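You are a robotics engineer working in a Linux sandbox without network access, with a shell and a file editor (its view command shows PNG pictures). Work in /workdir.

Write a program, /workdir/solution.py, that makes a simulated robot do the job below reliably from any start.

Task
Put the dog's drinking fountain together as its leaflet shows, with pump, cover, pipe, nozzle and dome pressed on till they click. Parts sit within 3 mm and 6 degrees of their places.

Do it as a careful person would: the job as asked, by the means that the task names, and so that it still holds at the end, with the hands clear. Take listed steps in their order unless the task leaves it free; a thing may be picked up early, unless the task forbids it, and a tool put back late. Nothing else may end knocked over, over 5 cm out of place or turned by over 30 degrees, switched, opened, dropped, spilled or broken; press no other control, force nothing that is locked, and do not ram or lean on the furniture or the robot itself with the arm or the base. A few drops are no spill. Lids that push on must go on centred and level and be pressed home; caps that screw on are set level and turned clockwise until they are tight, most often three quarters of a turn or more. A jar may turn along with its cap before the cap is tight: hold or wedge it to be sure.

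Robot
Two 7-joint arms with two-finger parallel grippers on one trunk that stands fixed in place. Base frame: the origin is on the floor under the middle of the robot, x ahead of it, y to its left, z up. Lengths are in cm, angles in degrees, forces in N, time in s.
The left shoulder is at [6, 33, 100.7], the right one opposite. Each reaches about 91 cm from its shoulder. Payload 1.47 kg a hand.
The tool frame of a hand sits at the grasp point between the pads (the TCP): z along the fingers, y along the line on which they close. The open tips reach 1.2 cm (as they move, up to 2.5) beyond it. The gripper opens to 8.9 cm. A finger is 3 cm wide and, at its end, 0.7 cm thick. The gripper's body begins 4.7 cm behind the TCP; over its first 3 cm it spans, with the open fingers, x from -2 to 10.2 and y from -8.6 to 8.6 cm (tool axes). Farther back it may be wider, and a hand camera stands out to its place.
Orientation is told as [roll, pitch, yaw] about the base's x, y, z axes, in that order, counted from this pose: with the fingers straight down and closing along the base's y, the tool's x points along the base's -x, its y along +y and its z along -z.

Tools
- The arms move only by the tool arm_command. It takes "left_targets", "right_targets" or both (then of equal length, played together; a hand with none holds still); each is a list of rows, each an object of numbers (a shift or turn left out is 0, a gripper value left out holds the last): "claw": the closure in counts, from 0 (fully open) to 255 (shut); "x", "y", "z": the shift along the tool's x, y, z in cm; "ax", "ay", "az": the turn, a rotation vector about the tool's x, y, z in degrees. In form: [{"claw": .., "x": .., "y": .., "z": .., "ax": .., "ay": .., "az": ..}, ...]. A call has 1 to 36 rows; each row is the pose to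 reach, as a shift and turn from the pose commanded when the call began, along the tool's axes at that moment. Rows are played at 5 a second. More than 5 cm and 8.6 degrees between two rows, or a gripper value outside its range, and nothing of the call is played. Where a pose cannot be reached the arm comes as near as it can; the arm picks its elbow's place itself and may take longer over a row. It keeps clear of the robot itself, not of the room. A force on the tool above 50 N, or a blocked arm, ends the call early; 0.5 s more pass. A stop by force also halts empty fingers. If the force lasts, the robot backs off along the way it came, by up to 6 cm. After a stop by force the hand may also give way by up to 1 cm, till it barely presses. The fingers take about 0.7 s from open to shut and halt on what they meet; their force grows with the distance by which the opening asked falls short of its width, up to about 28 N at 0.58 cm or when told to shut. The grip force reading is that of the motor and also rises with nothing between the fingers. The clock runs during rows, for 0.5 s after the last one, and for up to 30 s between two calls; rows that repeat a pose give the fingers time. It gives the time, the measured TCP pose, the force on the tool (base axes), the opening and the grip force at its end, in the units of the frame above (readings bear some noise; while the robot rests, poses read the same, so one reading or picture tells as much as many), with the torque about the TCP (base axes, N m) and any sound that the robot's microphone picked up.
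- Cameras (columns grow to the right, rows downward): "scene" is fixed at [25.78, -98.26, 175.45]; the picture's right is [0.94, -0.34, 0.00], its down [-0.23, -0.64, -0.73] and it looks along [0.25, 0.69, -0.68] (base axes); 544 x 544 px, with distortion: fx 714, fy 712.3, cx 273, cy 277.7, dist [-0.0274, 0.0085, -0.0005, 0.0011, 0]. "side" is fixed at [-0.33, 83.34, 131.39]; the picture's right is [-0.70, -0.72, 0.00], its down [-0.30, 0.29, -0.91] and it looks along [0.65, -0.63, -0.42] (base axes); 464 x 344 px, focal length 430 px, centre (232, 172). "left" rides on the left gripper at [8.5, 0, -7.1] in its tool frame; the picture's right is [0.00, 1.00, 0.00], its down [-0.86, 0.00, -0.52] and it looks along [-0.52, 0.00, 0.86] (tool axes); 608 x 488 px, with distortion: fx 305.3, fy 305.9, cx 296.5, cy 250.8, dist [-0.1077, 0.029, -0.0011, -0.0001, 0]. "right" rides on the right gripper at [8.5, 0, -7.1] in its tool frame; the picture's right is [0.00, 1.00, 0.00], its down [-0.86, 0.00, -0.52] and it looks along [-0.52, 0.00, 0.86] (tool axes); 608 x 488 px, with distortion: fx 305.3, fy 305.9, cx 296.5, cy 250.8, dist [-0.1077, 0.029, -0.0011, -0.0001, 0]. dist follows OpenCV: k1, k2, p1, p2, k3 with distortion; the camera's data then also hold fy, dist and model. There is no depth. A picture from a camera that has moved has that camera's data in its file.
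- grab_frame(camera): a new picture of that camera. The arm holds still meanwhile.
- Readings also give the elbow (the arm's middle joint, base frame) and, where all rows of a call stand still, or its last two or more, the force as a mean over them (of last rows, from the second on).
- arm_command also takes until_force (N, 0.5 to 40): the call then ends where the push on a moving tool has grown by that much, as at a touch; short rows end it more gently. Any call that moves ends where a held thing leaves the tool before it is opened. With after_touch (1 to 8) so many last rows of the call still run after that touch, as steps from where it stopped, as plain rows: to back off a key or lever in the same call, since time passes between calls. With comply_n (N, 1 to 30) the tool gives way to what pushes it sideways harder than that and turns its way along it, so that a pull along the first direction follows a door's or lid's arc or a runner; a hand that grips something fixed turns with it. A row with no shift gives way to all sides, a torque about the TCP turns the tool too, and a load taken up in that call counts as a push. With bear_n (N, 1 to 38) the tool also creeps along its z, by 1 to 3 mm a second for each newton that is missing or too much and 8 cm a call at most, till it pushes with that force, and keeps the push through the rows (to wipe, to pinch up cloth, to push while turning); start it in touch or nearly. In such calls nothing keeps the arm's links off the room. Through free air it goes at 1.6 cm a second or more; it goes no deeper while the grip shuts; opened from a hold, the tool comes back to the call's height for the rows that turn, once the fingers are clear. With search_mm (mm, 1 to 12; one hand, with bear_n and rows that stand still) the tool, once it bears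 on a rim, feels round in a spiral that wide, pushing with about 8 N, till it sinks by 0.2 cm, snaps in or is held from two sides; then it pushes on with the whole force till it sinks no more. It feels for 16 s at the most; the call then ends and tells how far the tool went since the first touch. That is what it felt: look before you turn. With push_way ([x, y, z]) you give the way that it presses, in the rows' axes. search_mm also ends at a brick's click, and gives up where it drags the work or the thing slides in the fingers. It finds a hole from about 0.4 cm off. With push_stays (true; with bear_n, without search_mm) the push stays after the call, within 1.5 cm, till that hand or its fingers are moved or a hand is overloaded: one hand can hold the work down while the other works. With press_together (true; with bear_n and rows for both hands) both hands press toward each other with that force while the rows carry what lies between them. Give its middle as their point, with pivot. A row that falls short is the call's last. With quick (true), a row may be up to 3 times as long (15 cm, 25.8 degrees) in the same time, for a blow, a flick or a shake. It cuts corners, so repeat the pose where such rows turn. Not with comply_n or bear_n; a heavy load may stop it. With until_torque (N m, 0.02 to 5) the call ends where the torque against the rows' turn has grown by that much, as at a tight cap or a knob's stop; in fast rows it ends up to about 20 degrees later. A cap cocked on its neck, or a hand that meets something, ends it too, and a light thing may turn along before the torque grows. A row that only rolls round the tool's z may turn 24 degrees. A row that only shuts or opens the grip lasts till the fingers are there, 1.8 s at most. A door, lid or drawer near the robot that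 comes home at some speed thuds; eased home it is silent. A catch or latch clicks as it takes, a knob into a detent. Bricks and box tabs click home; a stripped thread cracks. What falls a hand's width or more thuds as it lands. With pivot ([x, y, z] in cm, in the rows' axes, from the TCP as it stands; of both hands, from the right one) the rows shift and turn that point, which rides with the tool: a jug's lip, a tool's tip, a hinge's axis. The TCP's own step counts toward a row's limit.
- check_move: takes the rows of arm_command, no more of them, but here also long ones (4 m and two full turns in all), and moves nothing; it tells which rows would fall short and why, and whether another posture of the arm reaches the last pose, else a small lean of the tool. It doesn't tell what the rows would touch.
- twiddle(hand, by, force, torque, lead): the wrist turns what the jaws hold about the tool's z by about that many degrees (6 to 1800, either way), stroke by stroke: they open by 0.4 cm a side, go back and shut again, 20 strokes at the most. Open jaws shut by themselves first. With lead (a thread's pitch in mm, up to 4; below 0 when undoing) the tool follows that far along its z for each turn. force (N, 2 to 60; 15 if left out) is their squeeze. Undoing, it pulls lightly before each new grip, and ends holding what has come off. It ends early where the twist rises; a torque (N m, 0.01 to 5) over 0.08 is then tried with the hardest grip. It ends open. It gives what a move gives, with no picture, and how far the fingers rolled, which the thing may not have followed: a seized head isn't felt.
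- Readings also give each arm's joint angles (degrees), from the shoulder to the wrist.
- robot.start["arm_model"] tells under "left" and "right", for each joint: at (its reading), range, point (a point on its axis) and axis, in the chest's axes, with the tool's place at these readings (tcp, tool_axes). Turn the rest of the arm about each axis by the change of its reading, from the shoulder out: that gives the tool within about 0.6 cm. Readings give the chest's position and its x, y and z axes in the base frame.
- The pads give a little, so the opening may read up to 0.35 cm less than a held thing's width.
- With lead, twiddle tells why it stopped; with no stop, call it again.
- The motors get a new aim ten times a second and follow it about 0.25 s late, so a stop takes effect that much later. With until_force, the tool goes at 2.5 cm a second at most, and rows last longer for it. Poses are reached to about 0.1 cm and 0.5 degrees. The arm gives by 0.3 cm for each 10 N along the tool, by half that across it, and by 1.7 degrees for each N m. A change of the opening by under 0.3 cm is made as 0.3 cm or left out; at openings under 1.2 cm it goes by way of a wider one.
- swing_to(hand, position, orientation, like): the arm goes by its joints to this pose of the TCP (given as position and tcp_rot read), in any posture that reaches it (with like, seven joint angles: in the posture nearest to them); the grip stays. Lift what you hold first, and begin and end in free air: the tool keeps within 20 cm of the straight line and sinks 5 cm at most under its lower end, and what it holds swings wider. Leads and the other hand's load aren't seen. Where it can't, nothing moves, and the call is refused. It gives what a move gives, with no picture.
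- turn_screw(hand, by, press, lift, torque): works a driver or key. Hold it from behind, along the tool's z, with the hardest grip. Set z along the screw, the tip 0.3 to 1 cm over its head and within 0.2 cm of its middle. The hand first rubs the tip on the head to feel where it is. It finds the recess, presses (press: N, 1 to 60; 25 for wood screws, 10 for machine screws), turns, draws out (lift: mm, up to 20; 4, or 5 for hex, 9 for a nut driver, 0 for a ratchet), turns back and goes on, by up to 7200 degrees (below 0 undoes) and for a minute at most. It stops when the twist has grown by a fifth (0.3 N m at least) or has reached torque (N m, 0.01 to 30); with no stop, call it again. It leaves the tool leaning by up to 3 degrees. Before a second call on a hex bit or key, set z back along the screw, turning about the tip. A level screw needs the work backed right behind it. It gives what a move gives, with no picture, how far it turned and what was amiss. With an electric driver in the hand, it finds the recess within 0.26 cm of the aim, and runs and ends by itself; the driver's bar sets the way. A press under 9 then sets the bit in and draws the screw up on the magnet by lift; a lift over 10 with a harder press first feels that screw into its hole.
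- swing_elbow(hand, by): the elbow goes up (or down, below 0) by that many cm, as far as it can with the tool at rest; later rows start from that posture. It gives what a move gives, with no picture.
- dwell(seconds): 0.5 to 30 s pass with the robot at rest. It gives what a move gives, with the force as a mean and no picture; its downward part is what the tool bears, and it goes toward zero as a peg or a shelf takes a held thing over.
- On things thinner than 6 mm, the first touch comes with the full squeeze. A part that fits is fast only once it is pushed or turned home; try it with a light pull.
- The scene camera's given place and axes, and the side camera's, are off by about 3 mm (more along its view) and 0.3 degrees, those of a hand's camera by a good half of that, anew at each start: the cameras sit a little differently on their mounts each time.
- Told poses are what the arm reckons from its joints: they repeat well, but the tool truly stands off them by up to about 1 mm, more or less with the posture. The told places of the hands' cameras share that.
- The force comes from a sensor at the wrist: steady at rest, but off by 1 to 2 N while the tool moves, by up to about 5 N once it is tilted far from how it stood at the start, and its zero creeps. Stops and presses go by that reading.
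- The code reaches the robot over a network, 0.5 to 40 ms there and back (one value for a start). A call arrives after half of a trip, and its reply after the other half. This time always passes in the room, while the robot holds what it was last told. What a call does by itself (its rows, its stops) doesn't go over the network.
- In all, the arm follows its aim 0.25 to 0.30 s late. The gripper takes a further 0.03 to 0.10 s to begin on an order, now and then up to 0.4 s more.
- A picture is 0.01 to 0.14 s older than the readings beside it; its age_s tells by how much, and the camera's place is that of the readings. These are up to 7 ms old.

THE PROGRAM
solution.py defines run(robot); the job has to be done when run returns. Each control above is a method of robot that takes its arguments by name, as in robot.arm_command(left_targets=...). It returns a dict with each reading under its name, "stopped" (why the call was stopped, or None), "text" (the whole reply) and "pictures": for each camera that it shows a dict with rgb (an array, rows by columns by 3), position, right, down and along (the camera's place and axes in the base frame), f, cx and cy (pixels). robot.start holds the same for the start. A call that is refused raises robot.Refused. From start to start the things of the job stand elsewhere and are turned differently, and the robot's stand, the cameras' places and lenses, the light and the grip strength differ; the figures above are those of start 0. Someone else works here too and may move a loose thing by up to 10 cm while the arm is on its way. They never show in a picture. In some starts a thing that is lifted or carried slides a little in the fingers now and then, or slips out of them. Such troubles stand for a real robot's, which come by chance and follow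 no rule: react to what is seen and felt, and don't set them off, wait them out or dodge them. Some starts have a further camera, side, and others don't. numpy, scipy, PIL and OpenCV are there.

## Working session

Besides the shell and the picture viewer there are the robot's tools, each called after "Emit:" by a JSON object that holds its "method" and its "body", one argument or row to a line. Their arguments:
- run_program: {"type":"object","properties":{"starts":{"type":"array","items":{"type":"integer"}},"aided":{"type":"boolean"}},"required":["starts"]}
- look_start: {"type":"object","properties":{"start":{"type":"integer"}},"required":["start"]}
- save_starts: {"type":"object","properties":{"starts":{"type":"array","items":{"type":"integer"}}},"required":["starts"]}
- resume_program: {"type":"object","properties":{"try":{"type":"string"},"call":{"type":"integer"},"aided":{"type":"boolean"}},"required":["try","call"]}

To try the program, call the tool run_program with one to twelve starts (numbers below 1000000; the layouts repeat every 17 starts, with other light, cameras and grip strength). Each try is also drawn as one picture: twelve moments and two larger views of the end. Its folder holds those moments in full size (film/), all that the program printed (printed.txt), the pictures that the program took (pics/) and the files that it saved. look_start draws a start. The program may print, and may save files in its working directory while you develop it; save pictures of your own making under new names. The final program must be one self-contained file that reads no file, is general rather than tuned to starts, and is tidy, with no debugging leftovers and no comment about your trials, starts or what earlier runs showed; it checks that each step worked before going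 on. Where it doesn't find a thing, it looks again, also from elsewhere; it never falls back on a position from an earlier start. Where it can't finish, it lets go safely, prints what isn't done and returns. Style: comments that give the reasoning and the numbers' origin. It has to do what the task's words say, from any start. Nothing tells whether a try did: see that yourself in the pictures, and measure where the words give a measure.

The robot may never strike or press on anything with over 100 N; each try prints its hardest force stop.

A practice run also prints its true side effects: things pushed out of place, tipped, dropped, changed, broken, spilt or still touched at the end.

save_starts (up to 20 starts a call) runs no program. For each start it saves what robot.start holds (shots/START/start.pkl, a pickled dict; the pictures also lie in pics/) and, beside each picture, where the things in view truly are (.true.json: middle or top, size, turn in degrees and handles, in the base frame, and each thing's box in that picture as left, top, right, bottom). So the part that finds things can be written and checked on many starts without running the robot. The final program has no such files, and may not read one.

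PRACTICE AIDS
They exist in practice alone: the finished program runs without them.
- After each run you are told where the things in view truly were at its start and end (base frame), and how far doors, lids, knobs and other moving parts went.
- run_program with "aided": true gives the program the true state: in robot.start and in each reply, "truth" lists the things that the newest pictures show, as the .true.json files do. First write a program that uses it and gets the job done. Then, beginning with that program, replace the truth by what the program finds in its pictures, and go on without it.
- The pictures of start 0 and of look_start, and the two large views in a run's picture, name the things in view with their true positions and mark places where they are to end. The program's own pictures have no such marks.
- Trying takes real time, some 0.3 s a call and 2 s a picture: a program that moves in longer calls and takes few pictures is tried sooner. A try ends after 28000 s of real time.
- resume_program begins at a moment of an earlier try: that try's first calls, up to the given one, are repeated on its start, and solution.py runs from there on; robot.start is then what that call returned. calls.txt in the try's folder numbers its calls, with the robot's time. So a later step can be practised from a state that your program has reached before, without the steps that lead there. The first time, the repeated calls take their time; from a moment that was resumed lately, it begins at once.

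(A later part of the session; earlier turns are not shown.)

View /workdir/tmp/m1.png

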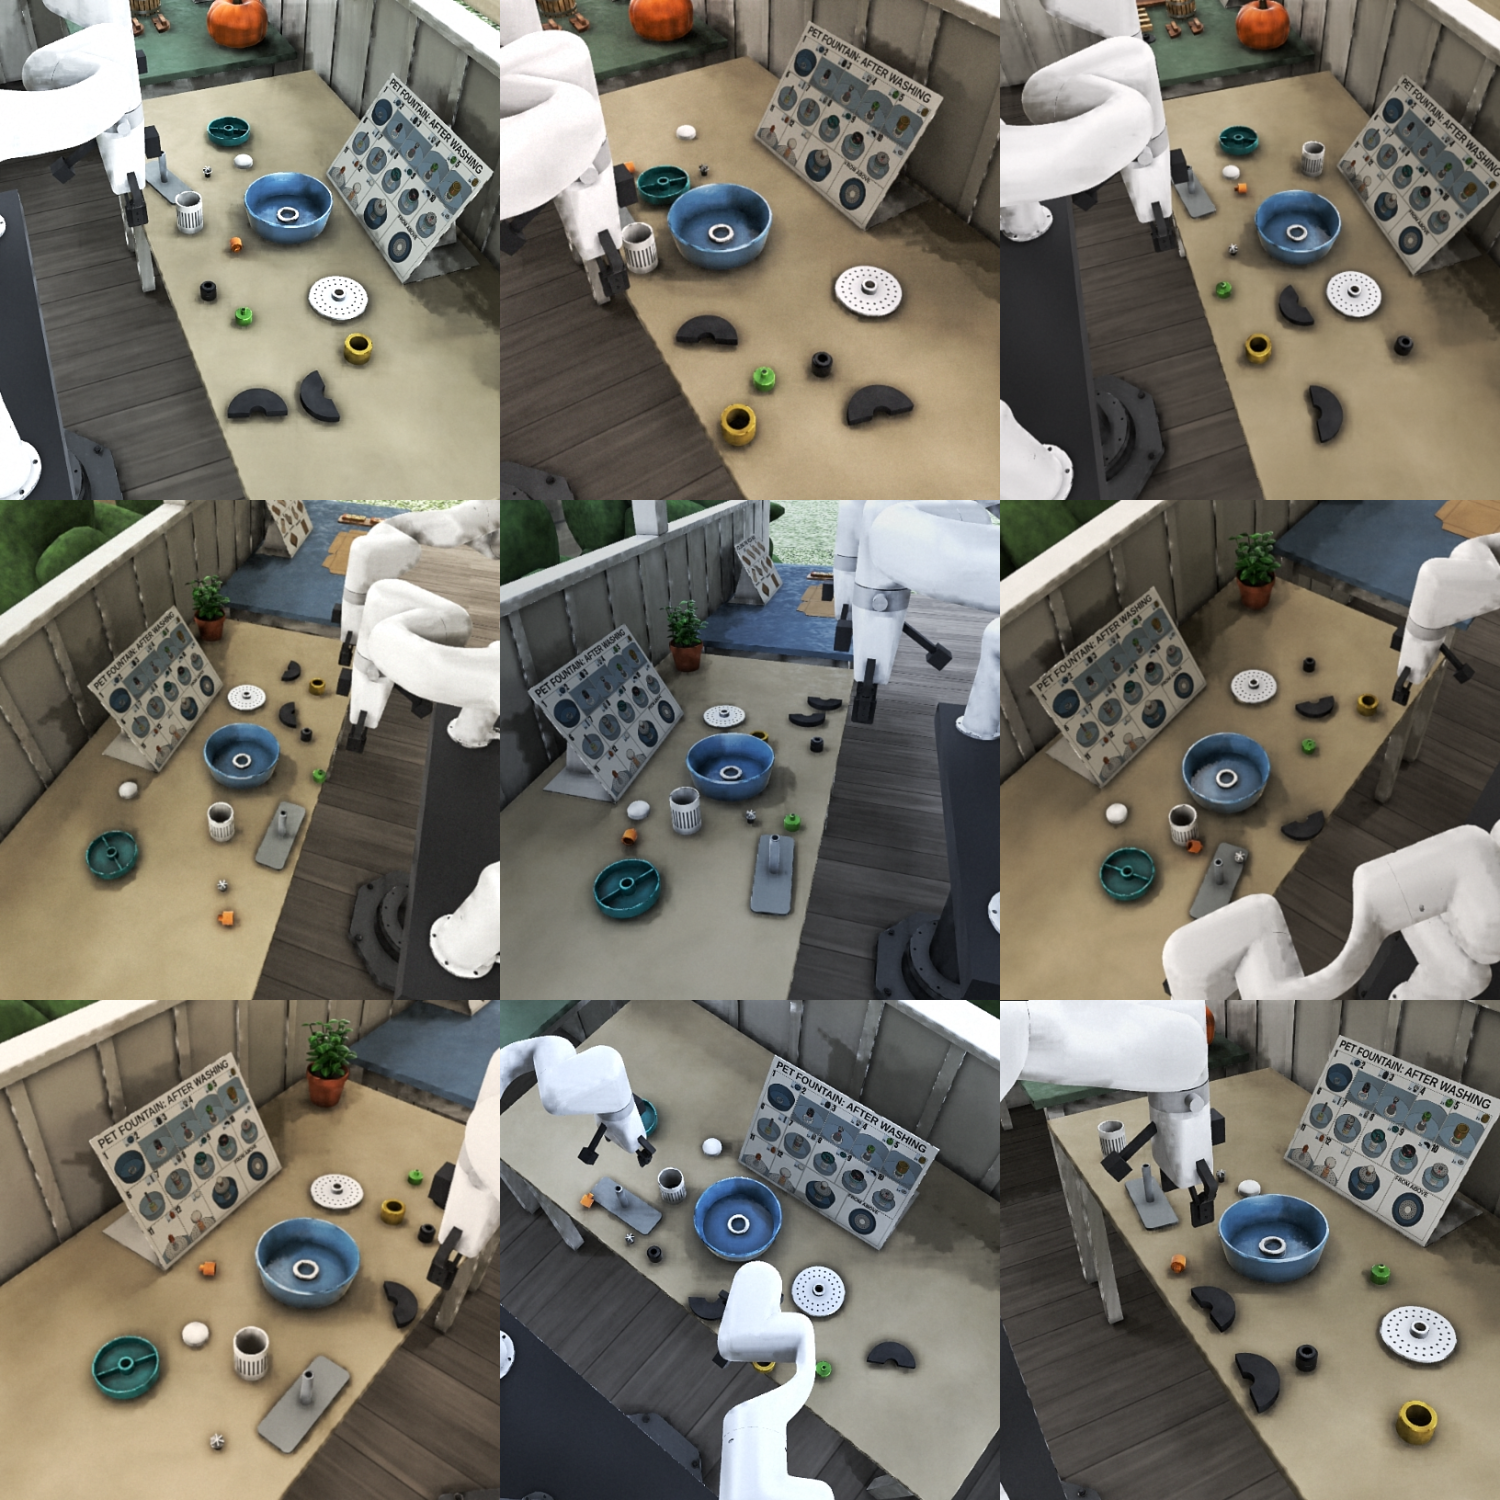

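View /workdir/tmp/m2.png

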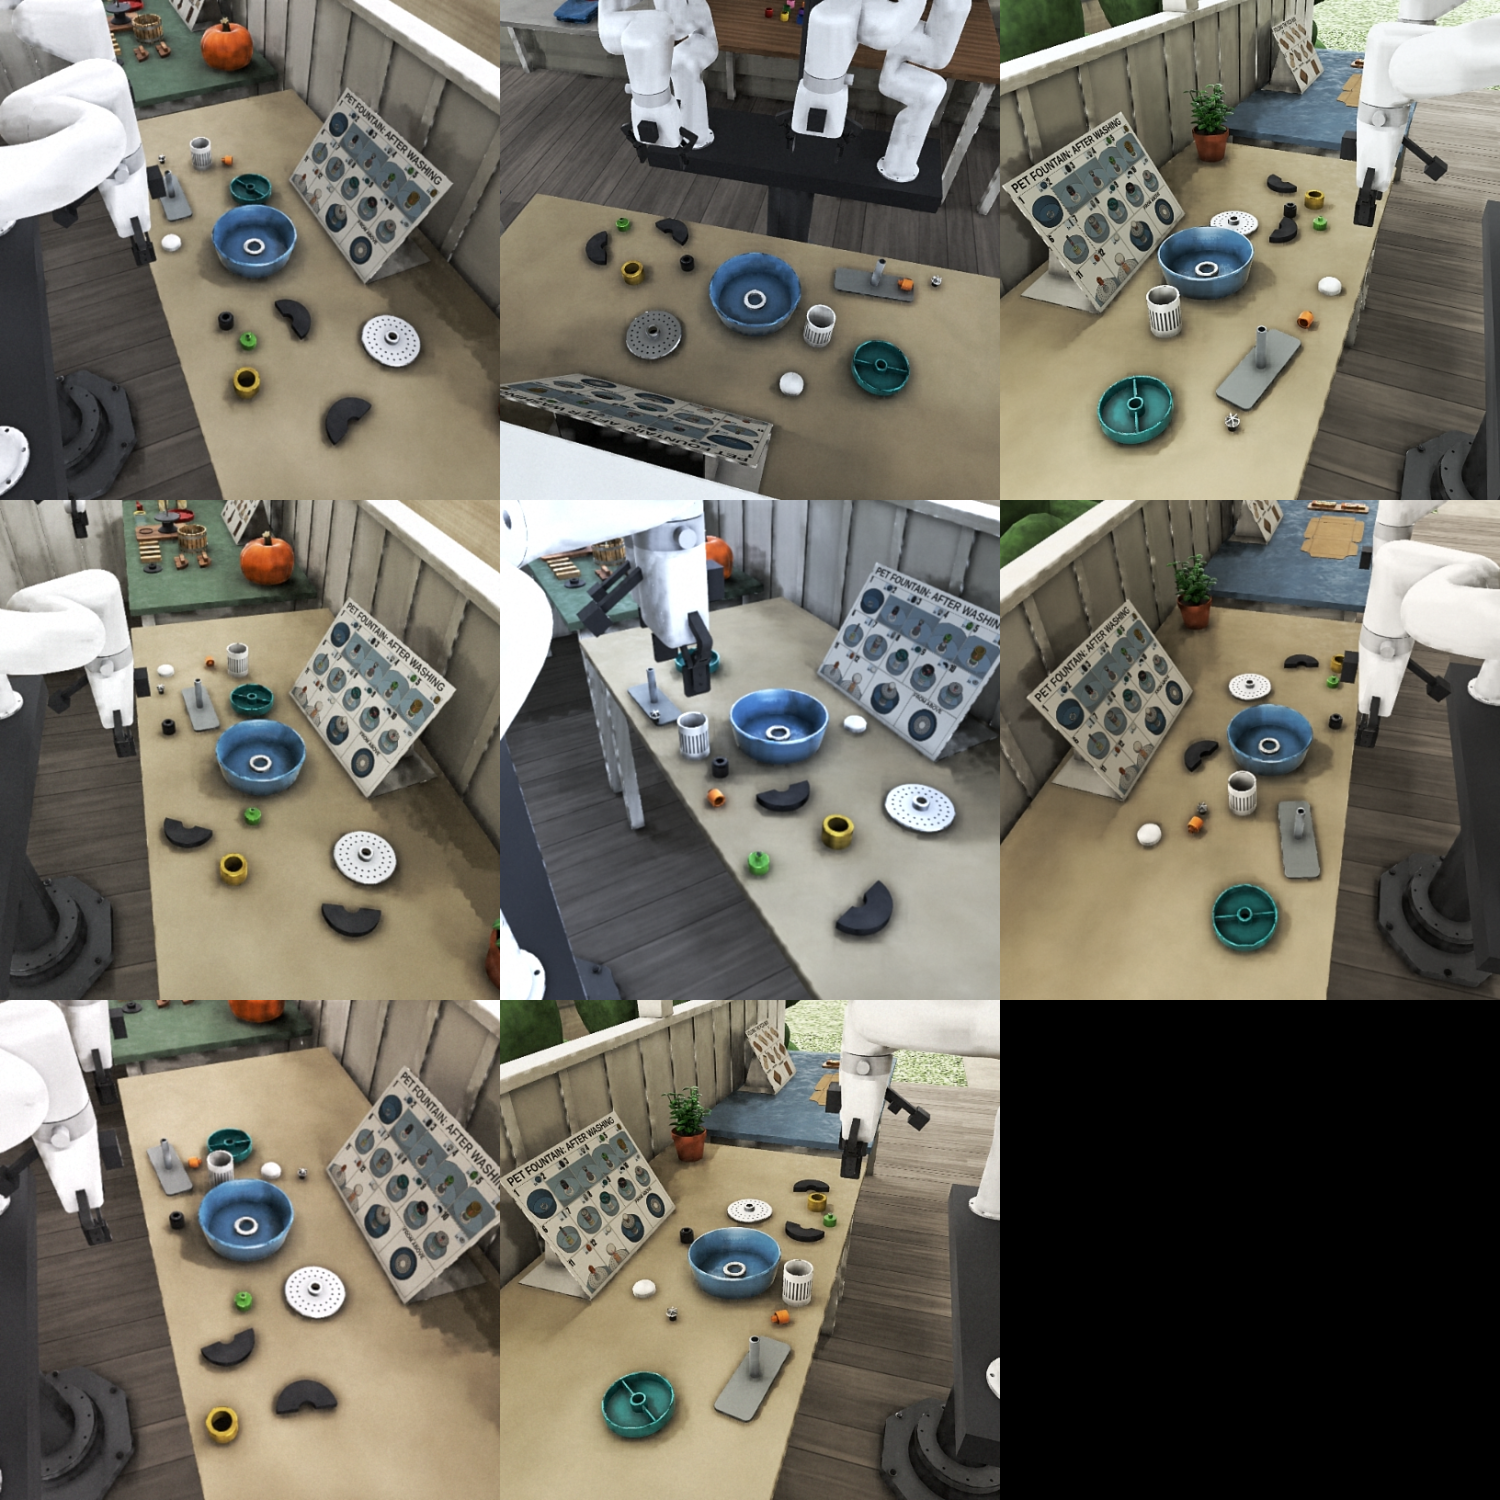

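```bash
cd /workdir; cat > tmp/truth.py <<'E'
import json,glob
def things(s):
    seen={}
    for f in glob.glob(f'/workdir/shots/{s}/pics/*.true.json'):
        for t in json.load(open(f))['things']:
            seen[(t['name'],tuple(t['centre']))]=t
    return list(seen.values())
E
python3 -c "
import sys; sys.path.insert(0,'tmp')
from truth import things
from collections import defaultdict
D=defaultdict(list)
for s in range(17):
    for t in things(s): D[t['name']].append((s,t))
for n,l in D.items():
    print(n, set(tuple(t['size']) for s,t in l))
    print('   ',' '.join(f\"{s}:({t['centre'][0]:.0f},{t['centre'][1]:.0f}\"+(f\",y{t['yaw']:.0f}\" if n in('nozzle','peg stand') else '')+(f\",t{t['tilt']}\" if t['tilt'] not in(0,90) else '')+(f\",z{t['foot_top_z'][0]}\" if t['foot_top_z'][0]!=74 and n!='riser pipe' else '')+')' for s,t in l))
"
```

```text
fountain basin {(20.8, 20.5, 6.3)}
    0:(76,12) 1:(71,4) 2:(71,6) 3:(66,2) 4:(67,7) 5:(68,9) 6:(67,1) 7:(67,10) 8:(66,-2) 9:(69,-2) 10:(65,2) 11:(76,13) 12:(71,-4) 13:(68,-1) 14:(64,5) 15:(65,8) 16:(65,17)
impeller {(2.2, 2.2, 2.5)}
    0:(63,35) 1:(78,25) 2:(54,6) 3:(57,38) 4:(58,21) 5:(53,26,z74.8) 6:(56,40) 7:(47,27) 8:(69,25) 9:(56,42) 10:(49,44) 11:(55,49) 12:(50,30) 13:(47,16,z74.8) 14:(74,28) 15:(83,20) 16:(72,35)
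foam sleeve {(5.2, 5.2, 3.4)}
    0:(73,-30) 1:(52,-35) 2:(51,-21) 3:(54,-37) 4:(64,-8) 5:(52,-31) 6:(61,-25) 7:(45,-16) 8:(62,-46) 9:(54,-36) 10:(65,-29) 11:(62,-26) 12:(59,-32) 13:(62,-32) 14:(50,-35) 15:(48,-34) 16:(53,-19)
slotted tower {(6.0, 6.0, 8.0)}
    0:(54,18) 1:(54,6) 2:(84,29) 3:(63,24) 4:(71,25) 5:(68,27) 6:(61,25) 7:(64,28) 8:(52,47) 9:(67,36) 10:(70,18) 11:(76,32) 12:(73,36) 13:(51,3) 14:(66,23) 15:(63,24) 16:(50,21)
filter holder {(11.6, 11.6, 3.0)}
    0:(74,51) 1:(67,24) 2:(68,47) 3:(84,40) 4:(75,45) 5:(71,42) 6:(78,40) 7:(73,49) 8:(67,44) 9:(76,18) 10:(76,32) 11:(71,52) 12:(74,19) 13:(66,36) 14:(59,49) 15:(68,35) 16:(68,58)
charcoal filter {(10.7, 5.1, 1.7)}
    0:(61,-38) 0:(51,-35) 1:(57,-16) 1:(73,-42) 2:(61,-14) 2:(59,-38) 3:(60,-22) 3:(64,-44) 4:(53,-24) 4:(50,-35) 5:(45,10) 5:(62,-23) 6:(47,-4) 6:(53,-38) 7:(46,1) 7:(64,-37) 8:(50,-10) 8:(48,-28) 9:(70,-25) 9:(69,-48) 10:(48,-24) 10:(59,-42) 11:(64,-9) 11:(74,-33) 12:(51,-22) 12:(78,-47) 13:(59,-20) 13:(57,-47) 14:(81,11) 14:(62,-35) 15:(54,-21) 15:(64,-33) 16:(54,-3) 16:(57,-30)
steel drinking plate {(12.4, 12.4, 2.4)}
    0:(76,-16) 1:(87,-23) 2:(76,-14) 3:(75,-25) 4:(77,-20) 5:(81,-20) 6:(76,-24) 7:(66,-16) 8:(75,-33) 9:(87,-38) 10:(79,-18) 11:(78,-8) 12:(85,-34) 13:(79,-33) 14:(74,-19) 15:(73,-13) 16:(70,-11)
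pump {(3.4, 3.4, 3.2)}
    0:(51,-6) 1:(70,-33) 2:(80,-30) 3:(52,-14) 4:(49,-11) 5:(72,-35) 6:(52,-24) 7:(48,20) 8:(56,-28) 9:(55,-21) 10:(59,-17) 11:(66,-18) 12:(51,13) 13:(52,-6) 14:(48,-8) 15:(50,14) 16:(81,7)
pump cover {(3.4, 3.4, 3.2)}
    0:(55,-14) 1:(60,-30) 2:(48,-4) 3:(44,-1) 4:(50,20) 5:(58,-11) 6:(64,-40) 7:(52,-28) 8:(79,-18) 9:(58,-27) 10:(50,-39) 11:(57,-15) 12:(66,-20) 13:(47,-31) 14:(51,-26) 15:(59,-12) 16:(48,-11)
riser pipe {(1.8, 1.8, 8.6)}
    0:(52,36) 1:(54,24) 2:(49,30) 3:(49,20) 4:(50,34) 5:(54,32) 6:(49,25) 7:(53,35) 8:(52,25) 9:(55,25) 10:(53,29) 11:(55,36) 12:(60,20) 13:(50,25) 14:(52,29) 15:(51,33) 16:(52,45)
nozzle {(2.6, 2.6, 3.2)}
    0:(61,6,y-100) 1:(62,35,y173) 2:(62,27,y169) 3:(54,44,y18) 4:(80,32,y-83) 5:(63,28,y89,t125,z73.0) 6:(82,14,y33) 7:(49,42,y-177,t67) 8:(48,2,y-121) 9:(75,34,y154) 10:(52,36,y-98,z74.8) 11:(51,21,y-95) 12:(66,40,y-91) 13:(48,-13,y95) 14:(74,32,y77) 15:(58,32,y-2) 16:(51,30,y36)
splash dome {(4.8, 4.8, 2.1)}
    0:(74,37) 1:(81,43) 2:(62,34) 3:(91,21) 4:(83,24) 5:(84,32) 6:(74,27) 7:(80,29) 8:(73,18) 9:(50,8) 10:(83,14) 11:(49,9) 12:(52,40) 13:(86,-6) 14:(83,36) 15:(76,24) 16:(82,29)
peg stand {(19.0, 7.0, 3.8)}
    0:(52,36,y-72) 1:(54,24,y-91) 2:(49,30,y-83) 3:(49,20,y-93) 4:(50,34,y-82) 6:(49,25,y-89) 7:(53,35,y-87) 8:(52,25,y-97) 9:(55,25,y-90) 10:(53,29,y-88) 11:(55,36,y-102) 13:(50,25,y-87) 14:(52,29,y-75) 15:(51,33,y-83) 16:(52,45,y-98)
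```

```bash
cd /workdir; cat > tmp/cam.py <<'E'
import numpy as np, cv2, pickle, json
def K(p): return np.array([[p['f'],0,p['cx']],[0,p.get('fy',p['f']),p['cy']],[0,0,1.]])
def Rm(p): return np.array([p['right'],p['down'],p['along']],float)
def ray(p,uv):
    uv=np.array(uv,float).reshape(-1,1,2)
    n=cv2.undistortPoints(uv,K(p),np.array(p.get('dist',[0]*5),float)).reshape(-1,2)
    return np.c_[n,np.ones(len(n))]@Rm(p)
def hit(p,uv,z):
    d=ray(p,uv); o=np.array(p['position'])
    return o+d*((z-o[2])/d[:,2])[:,None]
def proj(p,X):
    c=(np.array(X,float).reshape(-1,3)-np.array(p['position']))@Rm(p).T
    return cv2.projectPoints(c,np.zeros(3),np.zeros(3),K(p),np.array(p.get('dist',[0]*5),float))[0].reshape(-1,2)
def load(f):
    p=json.load(open(f[:-4]+'.json')); p['rgb']=cv2.imread(f)[:,:,::-1].copy(); return p
def tri(ps,uvs):
    A=np.zeros((3,3));b=np.zeros(3)
    for p,uv in zip(ps,uvs):
        d=ray(p,uv)[0]; d/=np.linalg.norm(d); M=np.eye(3)-np.outer(d,d); A+=M; b+=M@np.array(p['position'])
    return np.linalg.solve(A,b)
E
python3 -c "
import sys; sys.path.insert(0,'tmp')
from cam import *
s=load('shots/0/pics/000_scene.png'); d=load('shots/0/pics/000_side.png')
print(hit(s,[(440,307),(358,178)],74))
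print(tri([s,d],[(427,79),(115,92)]),tri([s,d],[(538,193),(228,68)]))
"
```

```text
[[ 91.68535559 -15.55575557  74.        ]
 [ 95.32452399  30.65469755  74.        ]]
[106.58700094  24.56916852 101.470067  ] [105.3038041  -18.2223965  101.55907716]
```

```bash
cd /workdir; cat > tmp/lib0.py <<'E'
import numpy as np, time
from scipy.spatial.transform import Rotation as Rot
R0=np.diag([-1.,1,-1])
def rot(r=0,p=0,y=0): return Rot.from_euler('xyz',[r,p,y],degrees=True).as_matrix()@R0
CAM=np.array([8.5,0,-7.1]); ALONG=np.array([-.519,0,.855])
class Bot:
    def __init__(s,robot):
        s.r=robot; s.last=robot.start
        s.p={h:np.array(robot.start[h+'_position'],float) for h in('left','right')}
        s.R={h:rot(*robot.start[h+'_tcp_rot']) for h in('left','right')}
    def rows(s,h,poses):
        out=[]
        for p,R in poses:
            d=s.R[h].T@(p-s.p[h]); a=Rot.from_matrix(s.R[h].T@R).as_rotvec(degrees=True)
            out.append(dict(zip(('x','y','z','ax','ay','az'),map(float,[*d,*a]))))
        return out
    def move(s,h,p,R=None,step=3.,claw=None,**kw):
        p=np.array(p,float); R=s.R[h] if R is None else R
        rv=Rot.from_matrix(R@s.R[h].T).as_rotvec()
        n=int(max(1,np.ceil(np.linalg.norm(p-s.p[h])/step),np.ceil(np.degrees(np.linalg.norm(rv))/8)))
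        poses=[(s.p[h]+(p-s.p[h])*k/n,Rot.from_rotvec(rv*k/n).as_matrix()@s.R[h]) for k in range(1,n+1)]
        while poses:
            c,poses=poses[:36],poses[36:]
            rows=s.rows(h,c)
            if claw is not None:
                for r in rows: r['claw']=claw
            o=s.last=s.r.arm_command(**{h+'_targets':rows},**kw)
            s.p[h],s.R[h]=c[-1]
            if o['stopped']:
                s.p[h]=np.array(o[h+'_position']); s.R[h]=rot(*o[h+'_tcp_rot']); break
        print(h,'->',p.round(2),'at',o[h+'_position'],o[h+'_tcp_rot'],'F',o[h+'_ft_force'],'w',o[h+'_gripper_width'],'t',o['t'],o['stopped'],list(o['pictures']))
        return o
    def look(s,h,target,dist,R):
        p=np.array(target)-R@ALONG*dist-R@CAM
        s.move(h,p,R); return s.r.grab_frame(camera=h)
E
cat tmp/lib0.py > solution.py; cat >> solution.py <<'E'
def run(robot):
    b=Bot(robot)
    R=rot(0,-32,0)
    b.move('right',[45,-25,110])
    for y in (15,3):
        for x,z in ((102,95),(96,83)):
            o=b.look('left',[x,y,z],17,R)
    print(o['text']); print(b.last['text']); print(b.last.keys())
    b.move('left',[45,30,110],rot())
    for y in (-9,):
        for x,z in ((102,95),(96,83)):
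            o=b.look('right',[x,y,z],17,R)
E
```

```text
(no output)
```

Emit:
{"method": "run_program", "body": {
  "starts": [0],
  "aided": true
}}

```text
start 0: the program ran to its end; ended at 21 s after 14 calls; force stops 0; side effects: none; picture: runs/002_start0/film.png
truly, at the start (base frame, cm): fountain basin middle [76.1, 12.1, 77.1], turned 78.0 degrees; impeller middle [63.3, 34.9, 75.3], turned -136.0 degrees; foam sleeve middle [72.9, -30.5, 75.7], turned -67.0 degrees; slotted tower middle [53.6, 17.7, 78.0], turned -70.0 degrees; filter holder middle [74.3, 50.6, 75.5], turned 152.0 degrees; charcoal filter middle [60.8, -37.5, 74.9], turned 88.0 degrees; charcoal filter middle [50.6, -34.6, 74.9], turned -17.0 degrees; steel drinking plate middle [75.8, -16.2, 75.2], turned -45.0 degrees; pump middle [50.7, -5.6, 75.6], turned 8.0 degrees; pump cover middle [55.3, -14.5, 75.6], turned -63.0 degrees; riser pipe middle [52.1, 35.9, 79.1], turned -72.0 degrees; nozzle middle [60.8, 5.7, 75.3], turned -100.0 degrees; splash dome middle [73.8, 37.0, 75.0], turned 61.0 degrees; peg stand middle [52.1, 35.9, 75.9], turned -72.0 degrees
truly, at the end (base frame, cm): fountain basin middle [76.1, 12.1, 77.1], turned 78.0 degrees; impeller middle [63.3, 34.9, 75.3], turned -136.0 degrees; foam sleeve middle [72.9, -30.5, 75.7], turned -67.0 degrees; slotted tower middle [53.6, 17.7, 78.0], turned -70.0 degrees; filter holder middle [74.3, 50.6, 75.5], turned 152.0 degrees; charcoal filter middle [60.8, -37.5, 74.9], turned 88.0 degrees; charcoal filter middle [50.6, -34.6, 74.9], turned -17.0 degrees; steel drinking plate middle [75.8, -16.2, 75.2], turned -45.0 degrees; pump middle [50.7, -5.6, 75.6], turned 8.0 degrees; pump cover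 middle [55.3, -14.5, 75.6], turned -63.0 degrees; riser pipe middle [52.1, 35.9, 79.1], turned -72.0 degrees; nozzle middle [60.8, 5.7, 75.3], turned -100.0 degrees; splash dome middle [73.8, 37.0, 75.0], turned 61.0 degrees; fountain leaflet middle [101.0, 3.6, 87.3], turned -92.0 degrees
right -> [ 45. -25. 110.] at [45.02, -24.99, 110.01] [0.0, 0.1, 0.0] F [-0.3, 0.1, -0.1] w 8.88 t 1.6 None []
left -> [ 97.79  15.   101.13] at [82.46, 17.89, 101.68] [0.0, -23.1, -0.1] F [0.0, 0.6, 0.4] w 8.88 t 5.1 None []
left -> [91.79 15.   89.13] at [74.61, 17.84, 90.77] [0.0, -23.3, -0.1] F [0.4, 0.7, 0.0] w 8.88 t 6.9 None []
left -> [ 97.79   3.   101.13] at [80.54, 8.6, 99.18] [0.0, -23.1, 0.0] F [0.9, 0.6, 0.0] w 8.88 t 8.6 None []
left -> [91.79  3.   89.13] at [72.75, 8.64, 88.27] [0.0, -23.3, -0.1] F [0.8, 0.4, 0.4] w 8.88 t 10.4 None []
taken
t: 10.4
left_position: [72.75, 8.64, 88.27]
left_tcp_rot: [0.0, -23.3, -0.1]
left_ft_force: [0.8, 0.4, 0.4]
left_ft_torque: [-0.05, 0.13, 0.01]
left_gripper_width: 8.88
left_grip_force: 0.1
left_joint angles: [31.7, 38.3, -12.7, 85.8, -1.8, 35.0, -155.6]
left_elbow: [25.48, 22.3, 120.51]
right_position: [45.01, -24.98, 110.01]
right_tcp_rot: [0.0, 0.0, -0.1]
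right_ft_force: [0.1, -0.1, -0.2]
right_ft_torque: [0.01, 0.01, 0.0]
right_gripper_width: 8.88
right_grip_force: 0.1
right_joint angles: [53.2, -19.0, -34.1, 110.6, -10.6, 85.5, -158.5]
right_elbow: [5.1, -39.1, 129.81]
left joints allow a turn about the tool's z of: [40.0, -360.0]
chest position: [-0.03, -0.01, 100.7]
chest axes: [[1.0, 0.0, 0.0], [0.0, 1.0, 0.0], [0.0, 0.0, 1.0]]
dict_keys(['stopped', 'text', 't', 'left_position', 'left_tcp_rot', 'left_ft_force', 'left_ft_torque', 'left_gripper_width', 'left_grip_force', 'left_joint angles', 'left_elbow', 'right_position', 'right_tcp_rot', 'right_ft_force', 'right_ft_torque', 'right_gripper_width', 'right_grip_force', 'right_joint angles', 'right_elbow', "left joints allow a turn about the tool's z of", 'chest position', 'chest axes', 'truth', 'pictures'])
left -> [ 45.  30. 110.] at [29.7, 35.63, 116.04] [-0.1, 8.8, 0.0] F [0.0, -0.1, -0.4] w 8.88 t 15.0 None []
right -> [ 97.79  -9.   101.13] at [79.75, -14.5, 104.21] [-0.1, -21.2, 0.1] F [-0.3, 0.1, -0.3] w 8.88 t 19.1 None []
right -> [91.79 -9.   89.13] at [71.61, -14.45, 93.55] [-0.2, -21.2, 0.1] F [-0.4, -0.2, -0.3] w 8.88 t 20.9 None []
```

```bash
cd /workdir; ls runs/002_start0 runs/002_start0/*; cat runs/002_start0/calls.txt
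```

```text
runs/002_start0/calls.txt
runs/002_start0/film.png
runs/002_start0/printed.txt
runs/002_start0/solution.py

runs/002_start0:
calls.txt
film
film.png
pics
printed.txt
solution.py

runs/002_start0/film:
00_0s.png
01_0s.png
02_5s.png
03_5s.png
04_5s.png
05_10s.png
06_10s.png
07_19s.png
08_19s.png
09_19s.png
10_21s.png
11_21s.png

runs/002_start0/pics:
000_left.json
000_left.png
000_right.json
000_right.png
000_scene.json
000_scene.png
000_side.json
000_side.png
004_left.json
004_left.png
006_left.json
006_left.png
008_left.json
008_left.png
011_left.json
011_left.png
015_right.json
015_right.png
017_right.json
017_right.png
1 1.6 s arm_command
2 5.1 s arm_command
3 5.2 s grab_frame
4 6.9 s arm_command
5 6.9 s grab_frame
6 8.6 s arm_command
7 8.6 s grab_frame
8 10.4 s arm_command
9 10.4 s grab_frame
10 15.0 s arm_command
11 19.1 s arm_command
12 19.1 s grab_frame
13 20.9 s arm_command
14 20.9 s grab_frame
```

View /workdir/runs/002_start0/pics/004_left.png

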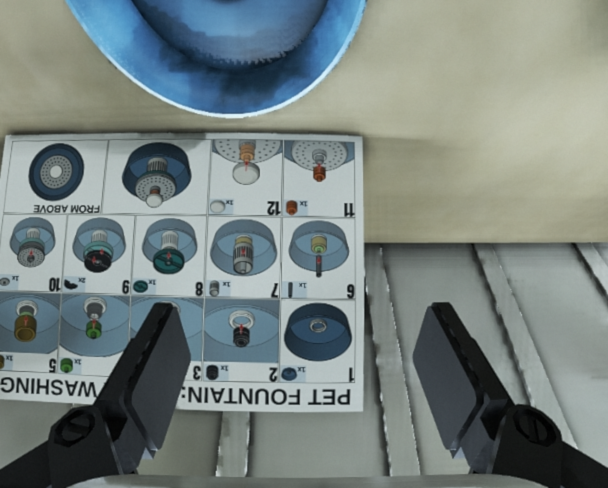

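View /workdir/runs/002_start0/pics/011_left.png

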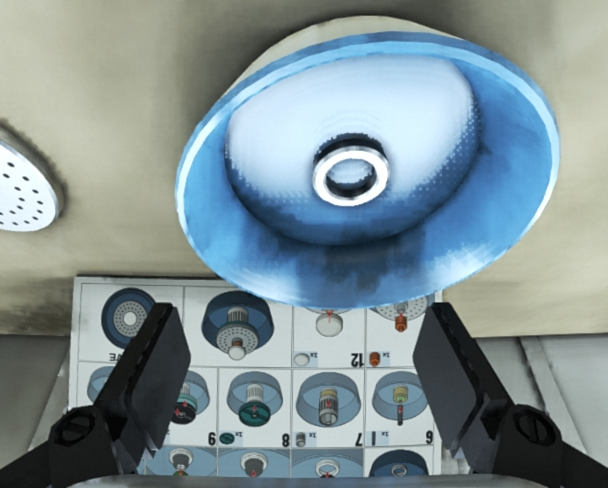

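```bash
cd /workdir; python3 -c "
import cv2
a=cv2.imread('runs/002_start0/pics/006_left.png'); b=cv2.imread('runs/002_start0/pics/004_left.png')
b=cv2.rotate(b,cv2.ROTATE_180)[70:360,240:608]
cv2.imwrite('tmp/a.png',cv2.resize(b,None,fx=4,fy=4,interpolation=cv2.INTER_CUBIC))
"; cat > tmp/kin.py <<'E'
import numpy as np,pickle
from scipy.spatial.transform import Rotation as Rot
def fk(m,q):
    R=np.eye(3);t=np.zeros(3)
    for p,a,d in zip(m['point'],m['axis'],np.array(q)-m['at']):
        p=np.array(p);Q=Rot.from_rotvec(np.radians(d)*np.array(a)).as_matrix()
        t=t+R@(p-Q@p);R=R@Q
    return R@m['tcp']+t+[0,0,100.7],R@np.array(m['tool_axes']).T
E
python3 -c "
import sys; sys.path.insert(0,'tmp')
from kin import *
d=pickle.load(open('shots/0/start.pkl','rb'))
m=d['arm_model']['left']
print(fk(m,[31.7, 38.3, -12.7, 85.8, -1.8, 35.0, -155.6]))
print(fk(m,[0]*7))
P=np.array(m['point']);print(np.linalg.norm(P[3]-P[0]),np.linalg.norm(P[4]-P[3]),np.linalg.norm(P[4]-P[0]))
"
```

```text
(array([72.74721749,  8.57897454, 88.31389338]), array([[-9.18467703e-01,  9.50615310e-04,  3.95495167e-01],
       [ 3.63833528e-04,  9.99998729e-01, -1.55883237e-03],
       [-3.95496151e-01, -1.28781631e-03, -9.18466876e-01]]))
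(array([ -4.11568728,  33.01184642, 188.93276394]), array([[-1.00000012e+00,  2.31658621e-05, -1.52467344e-04],
       [-2.32289881e-05, -1.00000001e+00,  8.61266411e-05],
       [-1.52455344e-04,  8.60801638e-05,  1.00000011e+00]]))
29.76656009686037 35.11739882166673 41.3479189319124
```

View /workdir/tmp/a.png

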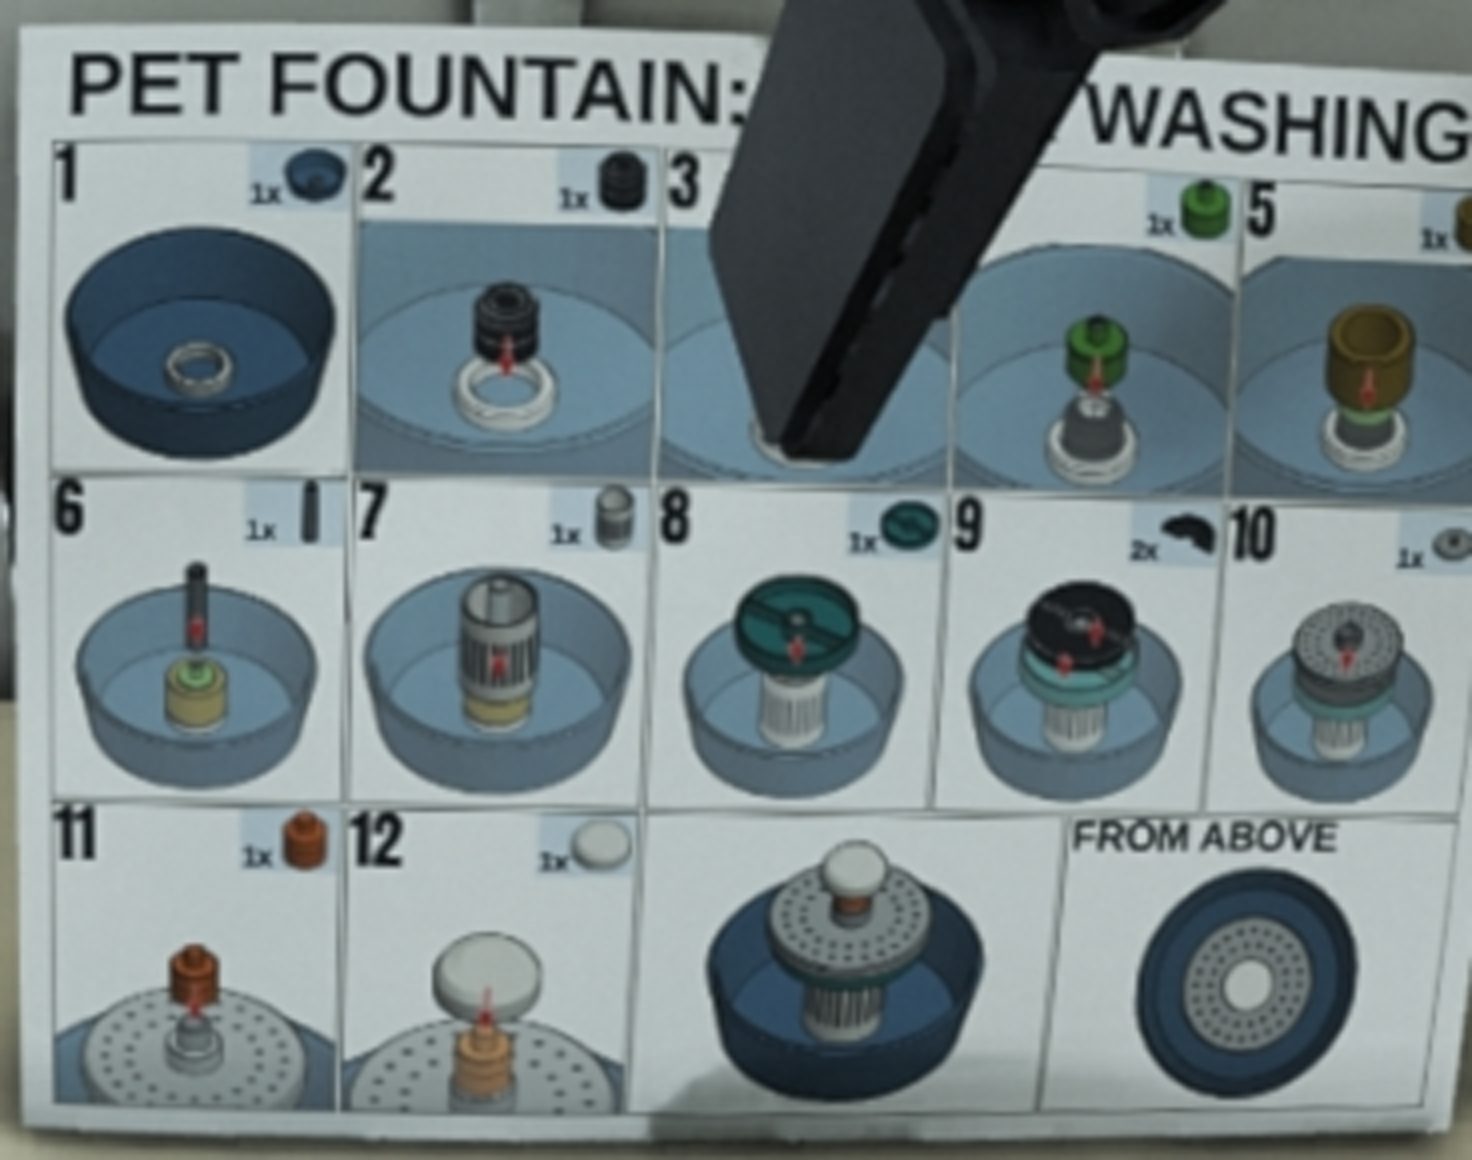

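```bash
cd /workdir; cat > tmp/lib0.py <<'E'
import numpy as np, time
from scipy.spatial.transform import Rotation as Rot
R0=np.diag([-1.,1,-1])
def rot(r=0,p=0,y=0): return Rot.from_euler('xyz',[r,p,y],degrees=True).as_matrix()@R0
CAM=np.array([8.5,0,-7.1]); ALONG=np.array([-.519,0,.855])
SH={'left':np.array([6,33,100.7]),'right':np.array([6,-33,100.7])}
def Rz(a): return Rot.from_euler('z',a,degrees=True).as_matrix()
def Ry(a): return Rot.from_euler('y',a,degrees=True).as_matrix()
def pose(az,tilt,roll=0):
    "fingers lean toward azimuth az by tilt; roll 0: camera on the far (upper) side"
    return Rz(az)@Ry(-tilt)@Rz(180+roll)@R0
def azim(h,p): return np.degrees(np.arctan2(p[1]-SH[h][1],p[0]-SH[h][0]))
class Bot:
    def __init__(s,robot):
        s.r=robot; s.last=robot.start; s.truth={}
        s.note(robot.start)
    def note(s,o):
        if 'left_position' in o: s.last=o
        for t in o.get('truth') or []:
            if t['name']=='charcoal filter':
                k=min((k for k in ('f1','f2')),key=lambda k: np.linalg.norm(np.array(s.truth[k]['centre'])-t['centre']) if k in s.truth else 4)
                s.truth[k]=t
            else: s.truth[t['name']]=t
        return o
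    def P(s,h): return np.array(s.last[h+'_position'],float)
    def R(s,h): return rot(*s.last[h+'_tcp_rot'])
    def rows(s,h,poses):
        out=[];P,Rr=s.P(h),s.R(h)
        for p,R in poses:
            d=Rr.T@(p-P); a=Rot.from_matrix(Rr.T@R).as_rotvec(degrees=True)
            out.append(dict(zip(('x','y','z','ax','ay','az'),map(float,[*d,*a]))))
        return out
    def say(s,h,w=''):
        o=s.last
        print(h,w,'at',o[h+'_position'],o[h+'_tcp_rot'],'F',o[h+'_ft_force'],'T',o[h+'_ft_torque'],'w',o[h+'_gripper_width'],o[h+'_grip_force'],'q',o[h+'_joint angles'],'t',o['t'],o['stopped'],[ (k,v) for k,v in o.items() if k not in('stopped','text','t','truth','pictures') and not k.startswith(('left','right','chest'))])
    def move(s,h,p,R=None,step=3.,claw=None,**kw):
        p=np.array(p,float); P,Rr=s.P(h),s.R(h); R=Rr if R is None else R
        rv=Rot.from_matrix(R@Rr.T).as_rotvec()
        n=int(max(1,np.ceil(np.linalg.norm(p-P)/step),np.ceil(np.degrees(np.linalg.norm(rv))/8)))
        poses=[(P+(p-P)*k/n,Rot.from_rotvec(rv*k/n).as_matrix()@Rr) for k in range(1,n+1)]
        while poses:
            c,poses=poses[:36],poses[36:]
            rows=s.rows(h,c)
            if claw is not None:
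                for r in rows: r['claw']=claw
            o=s.note(s.r.arm_command(**{h+'_targets':rows},**kw))
            if o['stopped']: break
        s.say(h,'-> %s'%p.round(2))
        return o
    def grip(s,h,c):
        o=s.note(s.r.arm_command(**{h+'_targets':[{'claw':c}]})); s.say(h,'grip %s'%c); return o
    def flip(s,h):
        "camera to the far side"
        p=s.P(h); a=azim(h,p)
        s.move(h,p,pose(0,0,-90 if s.last[h+'_joint angles'][6]<0 else 90))
        s.move(h,p,pose(a,0))
    def pic(s,c): return s.note(s.r.grab_frame(camera=c))
    def look(s,h,target,dist,R):
        p=np.array(target)-R@ALONG*dist-R@CAM
        s.move(h,p,R); return s.pic(h)
E
cat tmp/lib0.py > solution.py; cat >> solution.py <<'E'
def run(robot):
    b=Bot(robot)
    for h in ('left','right'):
        b.move(h,[45,30 if h=='left' else -30,105])
        print(robot.check_move(**{h+'_targets':[{'az':90},{'az':179}]})['text'][:600])
        print(robot.check_move(**{h+'_targets':[{'az':-90},{'az':-179}]})['text'][:600])
        b.flip(h)
E
```

```text
(no output)
```

Emit:
{"method": "run_program", "body": {
  "starts": [0],
  "aided": true
}}

```text
start 0: the program ran to its end; ended at 12 s after 10 calls; force stops 0; side effects: none; picture: runs/003_start0/film.png
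truly, at the start (base frame, cm): fountain basin middle [76.1, 12.1, 77.1], turned 78.0 degrees; impeller middle [63.3, 34.9, 75.3], turned -136.0 degrees; foam sleeve middle [72.9, -30.5, 75.7], turned -67.0 degrees; slotted tower middle [53.6, 17.7, 78.0], turned -70.0 degrees; filter holder middle [74.3, 50.6, 75.5], turned 152.0 degrees; charcoal filter middle [60.8, -37.5, 74.9], turned 88.0 degrees; charcoal filter middle [50.6, -34.6, 74.9], turned -17.0 degrees; steel drinking plate middle [75.8, -16.2, 75.2], turned -45.0 degrees; pump middle [50.7, -5.6, 75.6], turned 8.0 degrees; pump cover middle [55.3, -14.5, 75.6], turned -63.0 degrees; riser pipe middle [52.1, 35.9, 79.1], turned -72.0 degrees; nozzle middle [60.8, 5.7, 75.3], turned -100.0 degrees; splash dome middle [73.8, 37.0, 75.0], turned 61.0 degrees; peg stand middle [52.1, 35.9, 75.9], turned -72.0 degrees
truly, at the end (base frame, cm): fountain basin middle [76.1, 12.1, 77.1], turned 78.0 degrees; impeller middle [63.3, 34.9, 75.3], turned -136.0 degrees; foam sleeve middle [72.9, -30.5, 75.7], turned -67.0 degrees; slotted tower middle [53.6, 17.7, 78.0], turned -70.0 degrees; filter holder middle [74.3, 50.6, 75.5], turned 152.0 degrees; charcoal filter middle [60.8, -37.5, 74.9], turned 88.0 degrees; charcoal filter middle [50.6, -34.6, 74.9], turned -17.0 degrees; steel drinking plate middle [75.8, -16.2, 75.2], turned -45.0 degrees; pump middle [50.7, -5.6, 75.6], turned 8.0 degrees; pump cover middle [55.3, -14.5, 75.6], turned -63.0 degrees; riser pipe middle [52.1, 35.9, 79.1], turned -72.0 degrees; nozzle middle [60.8, 5.7, 75.3], turned -100.0 degrees; splash dome middle [73.8, 37.0, 75.0], turned 61.0 degrees; peg stand middle [52.1, 35.9, 75.9], turned -72.0 degrees
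left -> [ 45.  30. 105.] at [44.96, 30.0, 105.05] [-0.1, 0.0, 0.0] F [-0.1, -0.2, -0.2] T [0.02, -0.01, 0.0] w 8.88 0.2 q [70.1, -31.7, -51.5, 119.6, -24.4, 82.2, -153.4] t 1.0 None []
left hand would fall short: row 1, 2 (row 1: the arm would meet the robot's body; short by 0.0 cm and 21.0 degrees; another posture of the arm reaches the last pose)
every row is in reach
left -> [ 44.96  30.   105.05] at [44.95, 30.01, 104.98] [0.0, -0.1, 90.0] F [-0.5, 0.3, -0.2] T [-0.04, -0.07, 0.01] w 8.88 0.1 q [49.9, -22.7, -37.9, 120.4, -14.1, 78.2, -72.8] t 4.0 None []
left -> [ 44.96  30.   105.05] at [44.98, 29.99, 105.08] [0.0, 0.0, 175.6] F [-0.3, 0.4, 0.2] T [-0.05, -0.04, 0.01] w 8.88 0.1 q [34.9, -19.4, -25.9, 120.6, -8.5, 77.1, 7.8] t 6.8 None []
right -> [ 45. -30. 105.] at [45.05, -30.0, 105.03] [0.0, 0.1, 0.0] F [0.0, 0.0, 0.3] T [0.02, -0.01, 0.0] w 8.88 0.0 q [50.8, -22.7, -38.6, 120.2, -14.2, 78.4, -162.7] t 8.7 None []
every row is in reach
right hand would fall short: row 1, 2 (row 1: the arm would meet the robot's body; short by 0.0 cm and 21.0 degrees; another posture of the arm reaches the last pose)
right -> [ 45.05 -30.   105.03] at [45.05, -29.9, 104.94] [0.1, 0.0, 68.4] F [0.1, 0.3, -0.3] T [-0.04, 0.02, -0.01] w 8.88 0.1 q [145.3, -104.1, -26.0, 110.3, -79.9, 154.4, -175.2] t 11.4 None []
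right -> [ 45.05 -30.   105.03] at [45.01, -29.97, 104.95] [-0.2, -0.1, 68.4] F [0.1, 0.1, -0.3] T [-0.02, 0.02, 0.0] w 8.88 0.1 q [145.1, -104.1, -26.0, 110.6, -80.0, 154.4, -175.3] t 12.2 None []
```

```bash
cd /workdir; sed -i "s/-90 if s.last\[h+'_joint angles'\]\[6\]<0 else 90/-90 if h=='left' else 90/" tmp/lib0.py; cat tmp/lib0.py > solution.py; cat >> solution.py <<'E'
def run(robot):
    b=Bot(robot)
    for h in ('left','right'):
        b.move(h,[45,30 if h=='left' else -30,105])
        b.flip(h)
    h='right'
    for c in (0,50,100,150,200,230,255):
        b.move(h,[63,-23,78],pose(0,0),claw=c); b.grip(h,c)
        b.move(h,[63,-23,74],step=.2,until_force=3)
        o=b.note(robot.dwell(seconds=.5)); b.say(h,'rest')
        b.move(h,[63,-23,78])
    b.grip(h,0)
    T=b.truth
    for n,h in (('pump','right'),('pump cover','right'),('f1','right'),('foam sleeve','right'),('steel drinking plate','right'),('nozzle','left'),('slotted tower','left'),('riser pipe','left'),('impeller','left'),('splash dome','left'),('filter holder','left'),('fountain basin','left')):
        if n=='nozzle': b.move('right',[45,-35,105],pose(0,0))
        t=T[n]; c=np.array(t['centre']); c[2]=t['foot_top_z'][1]
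        a=azim(h,c)
        b.move(h,b.P(h)*[1,1,0]+[0,0,max(90,b.P(h)[2])])
        print(n)
        for R in (pose(a,31),pose(a,5)):
            p=c-R@ALONG*15-R@CAM
            b.move(h,[p[0],p[1],max(p[2],b.P(h)[2])],R)
            b.look(h,c,15,R)
E
```

```text
(no output)
```

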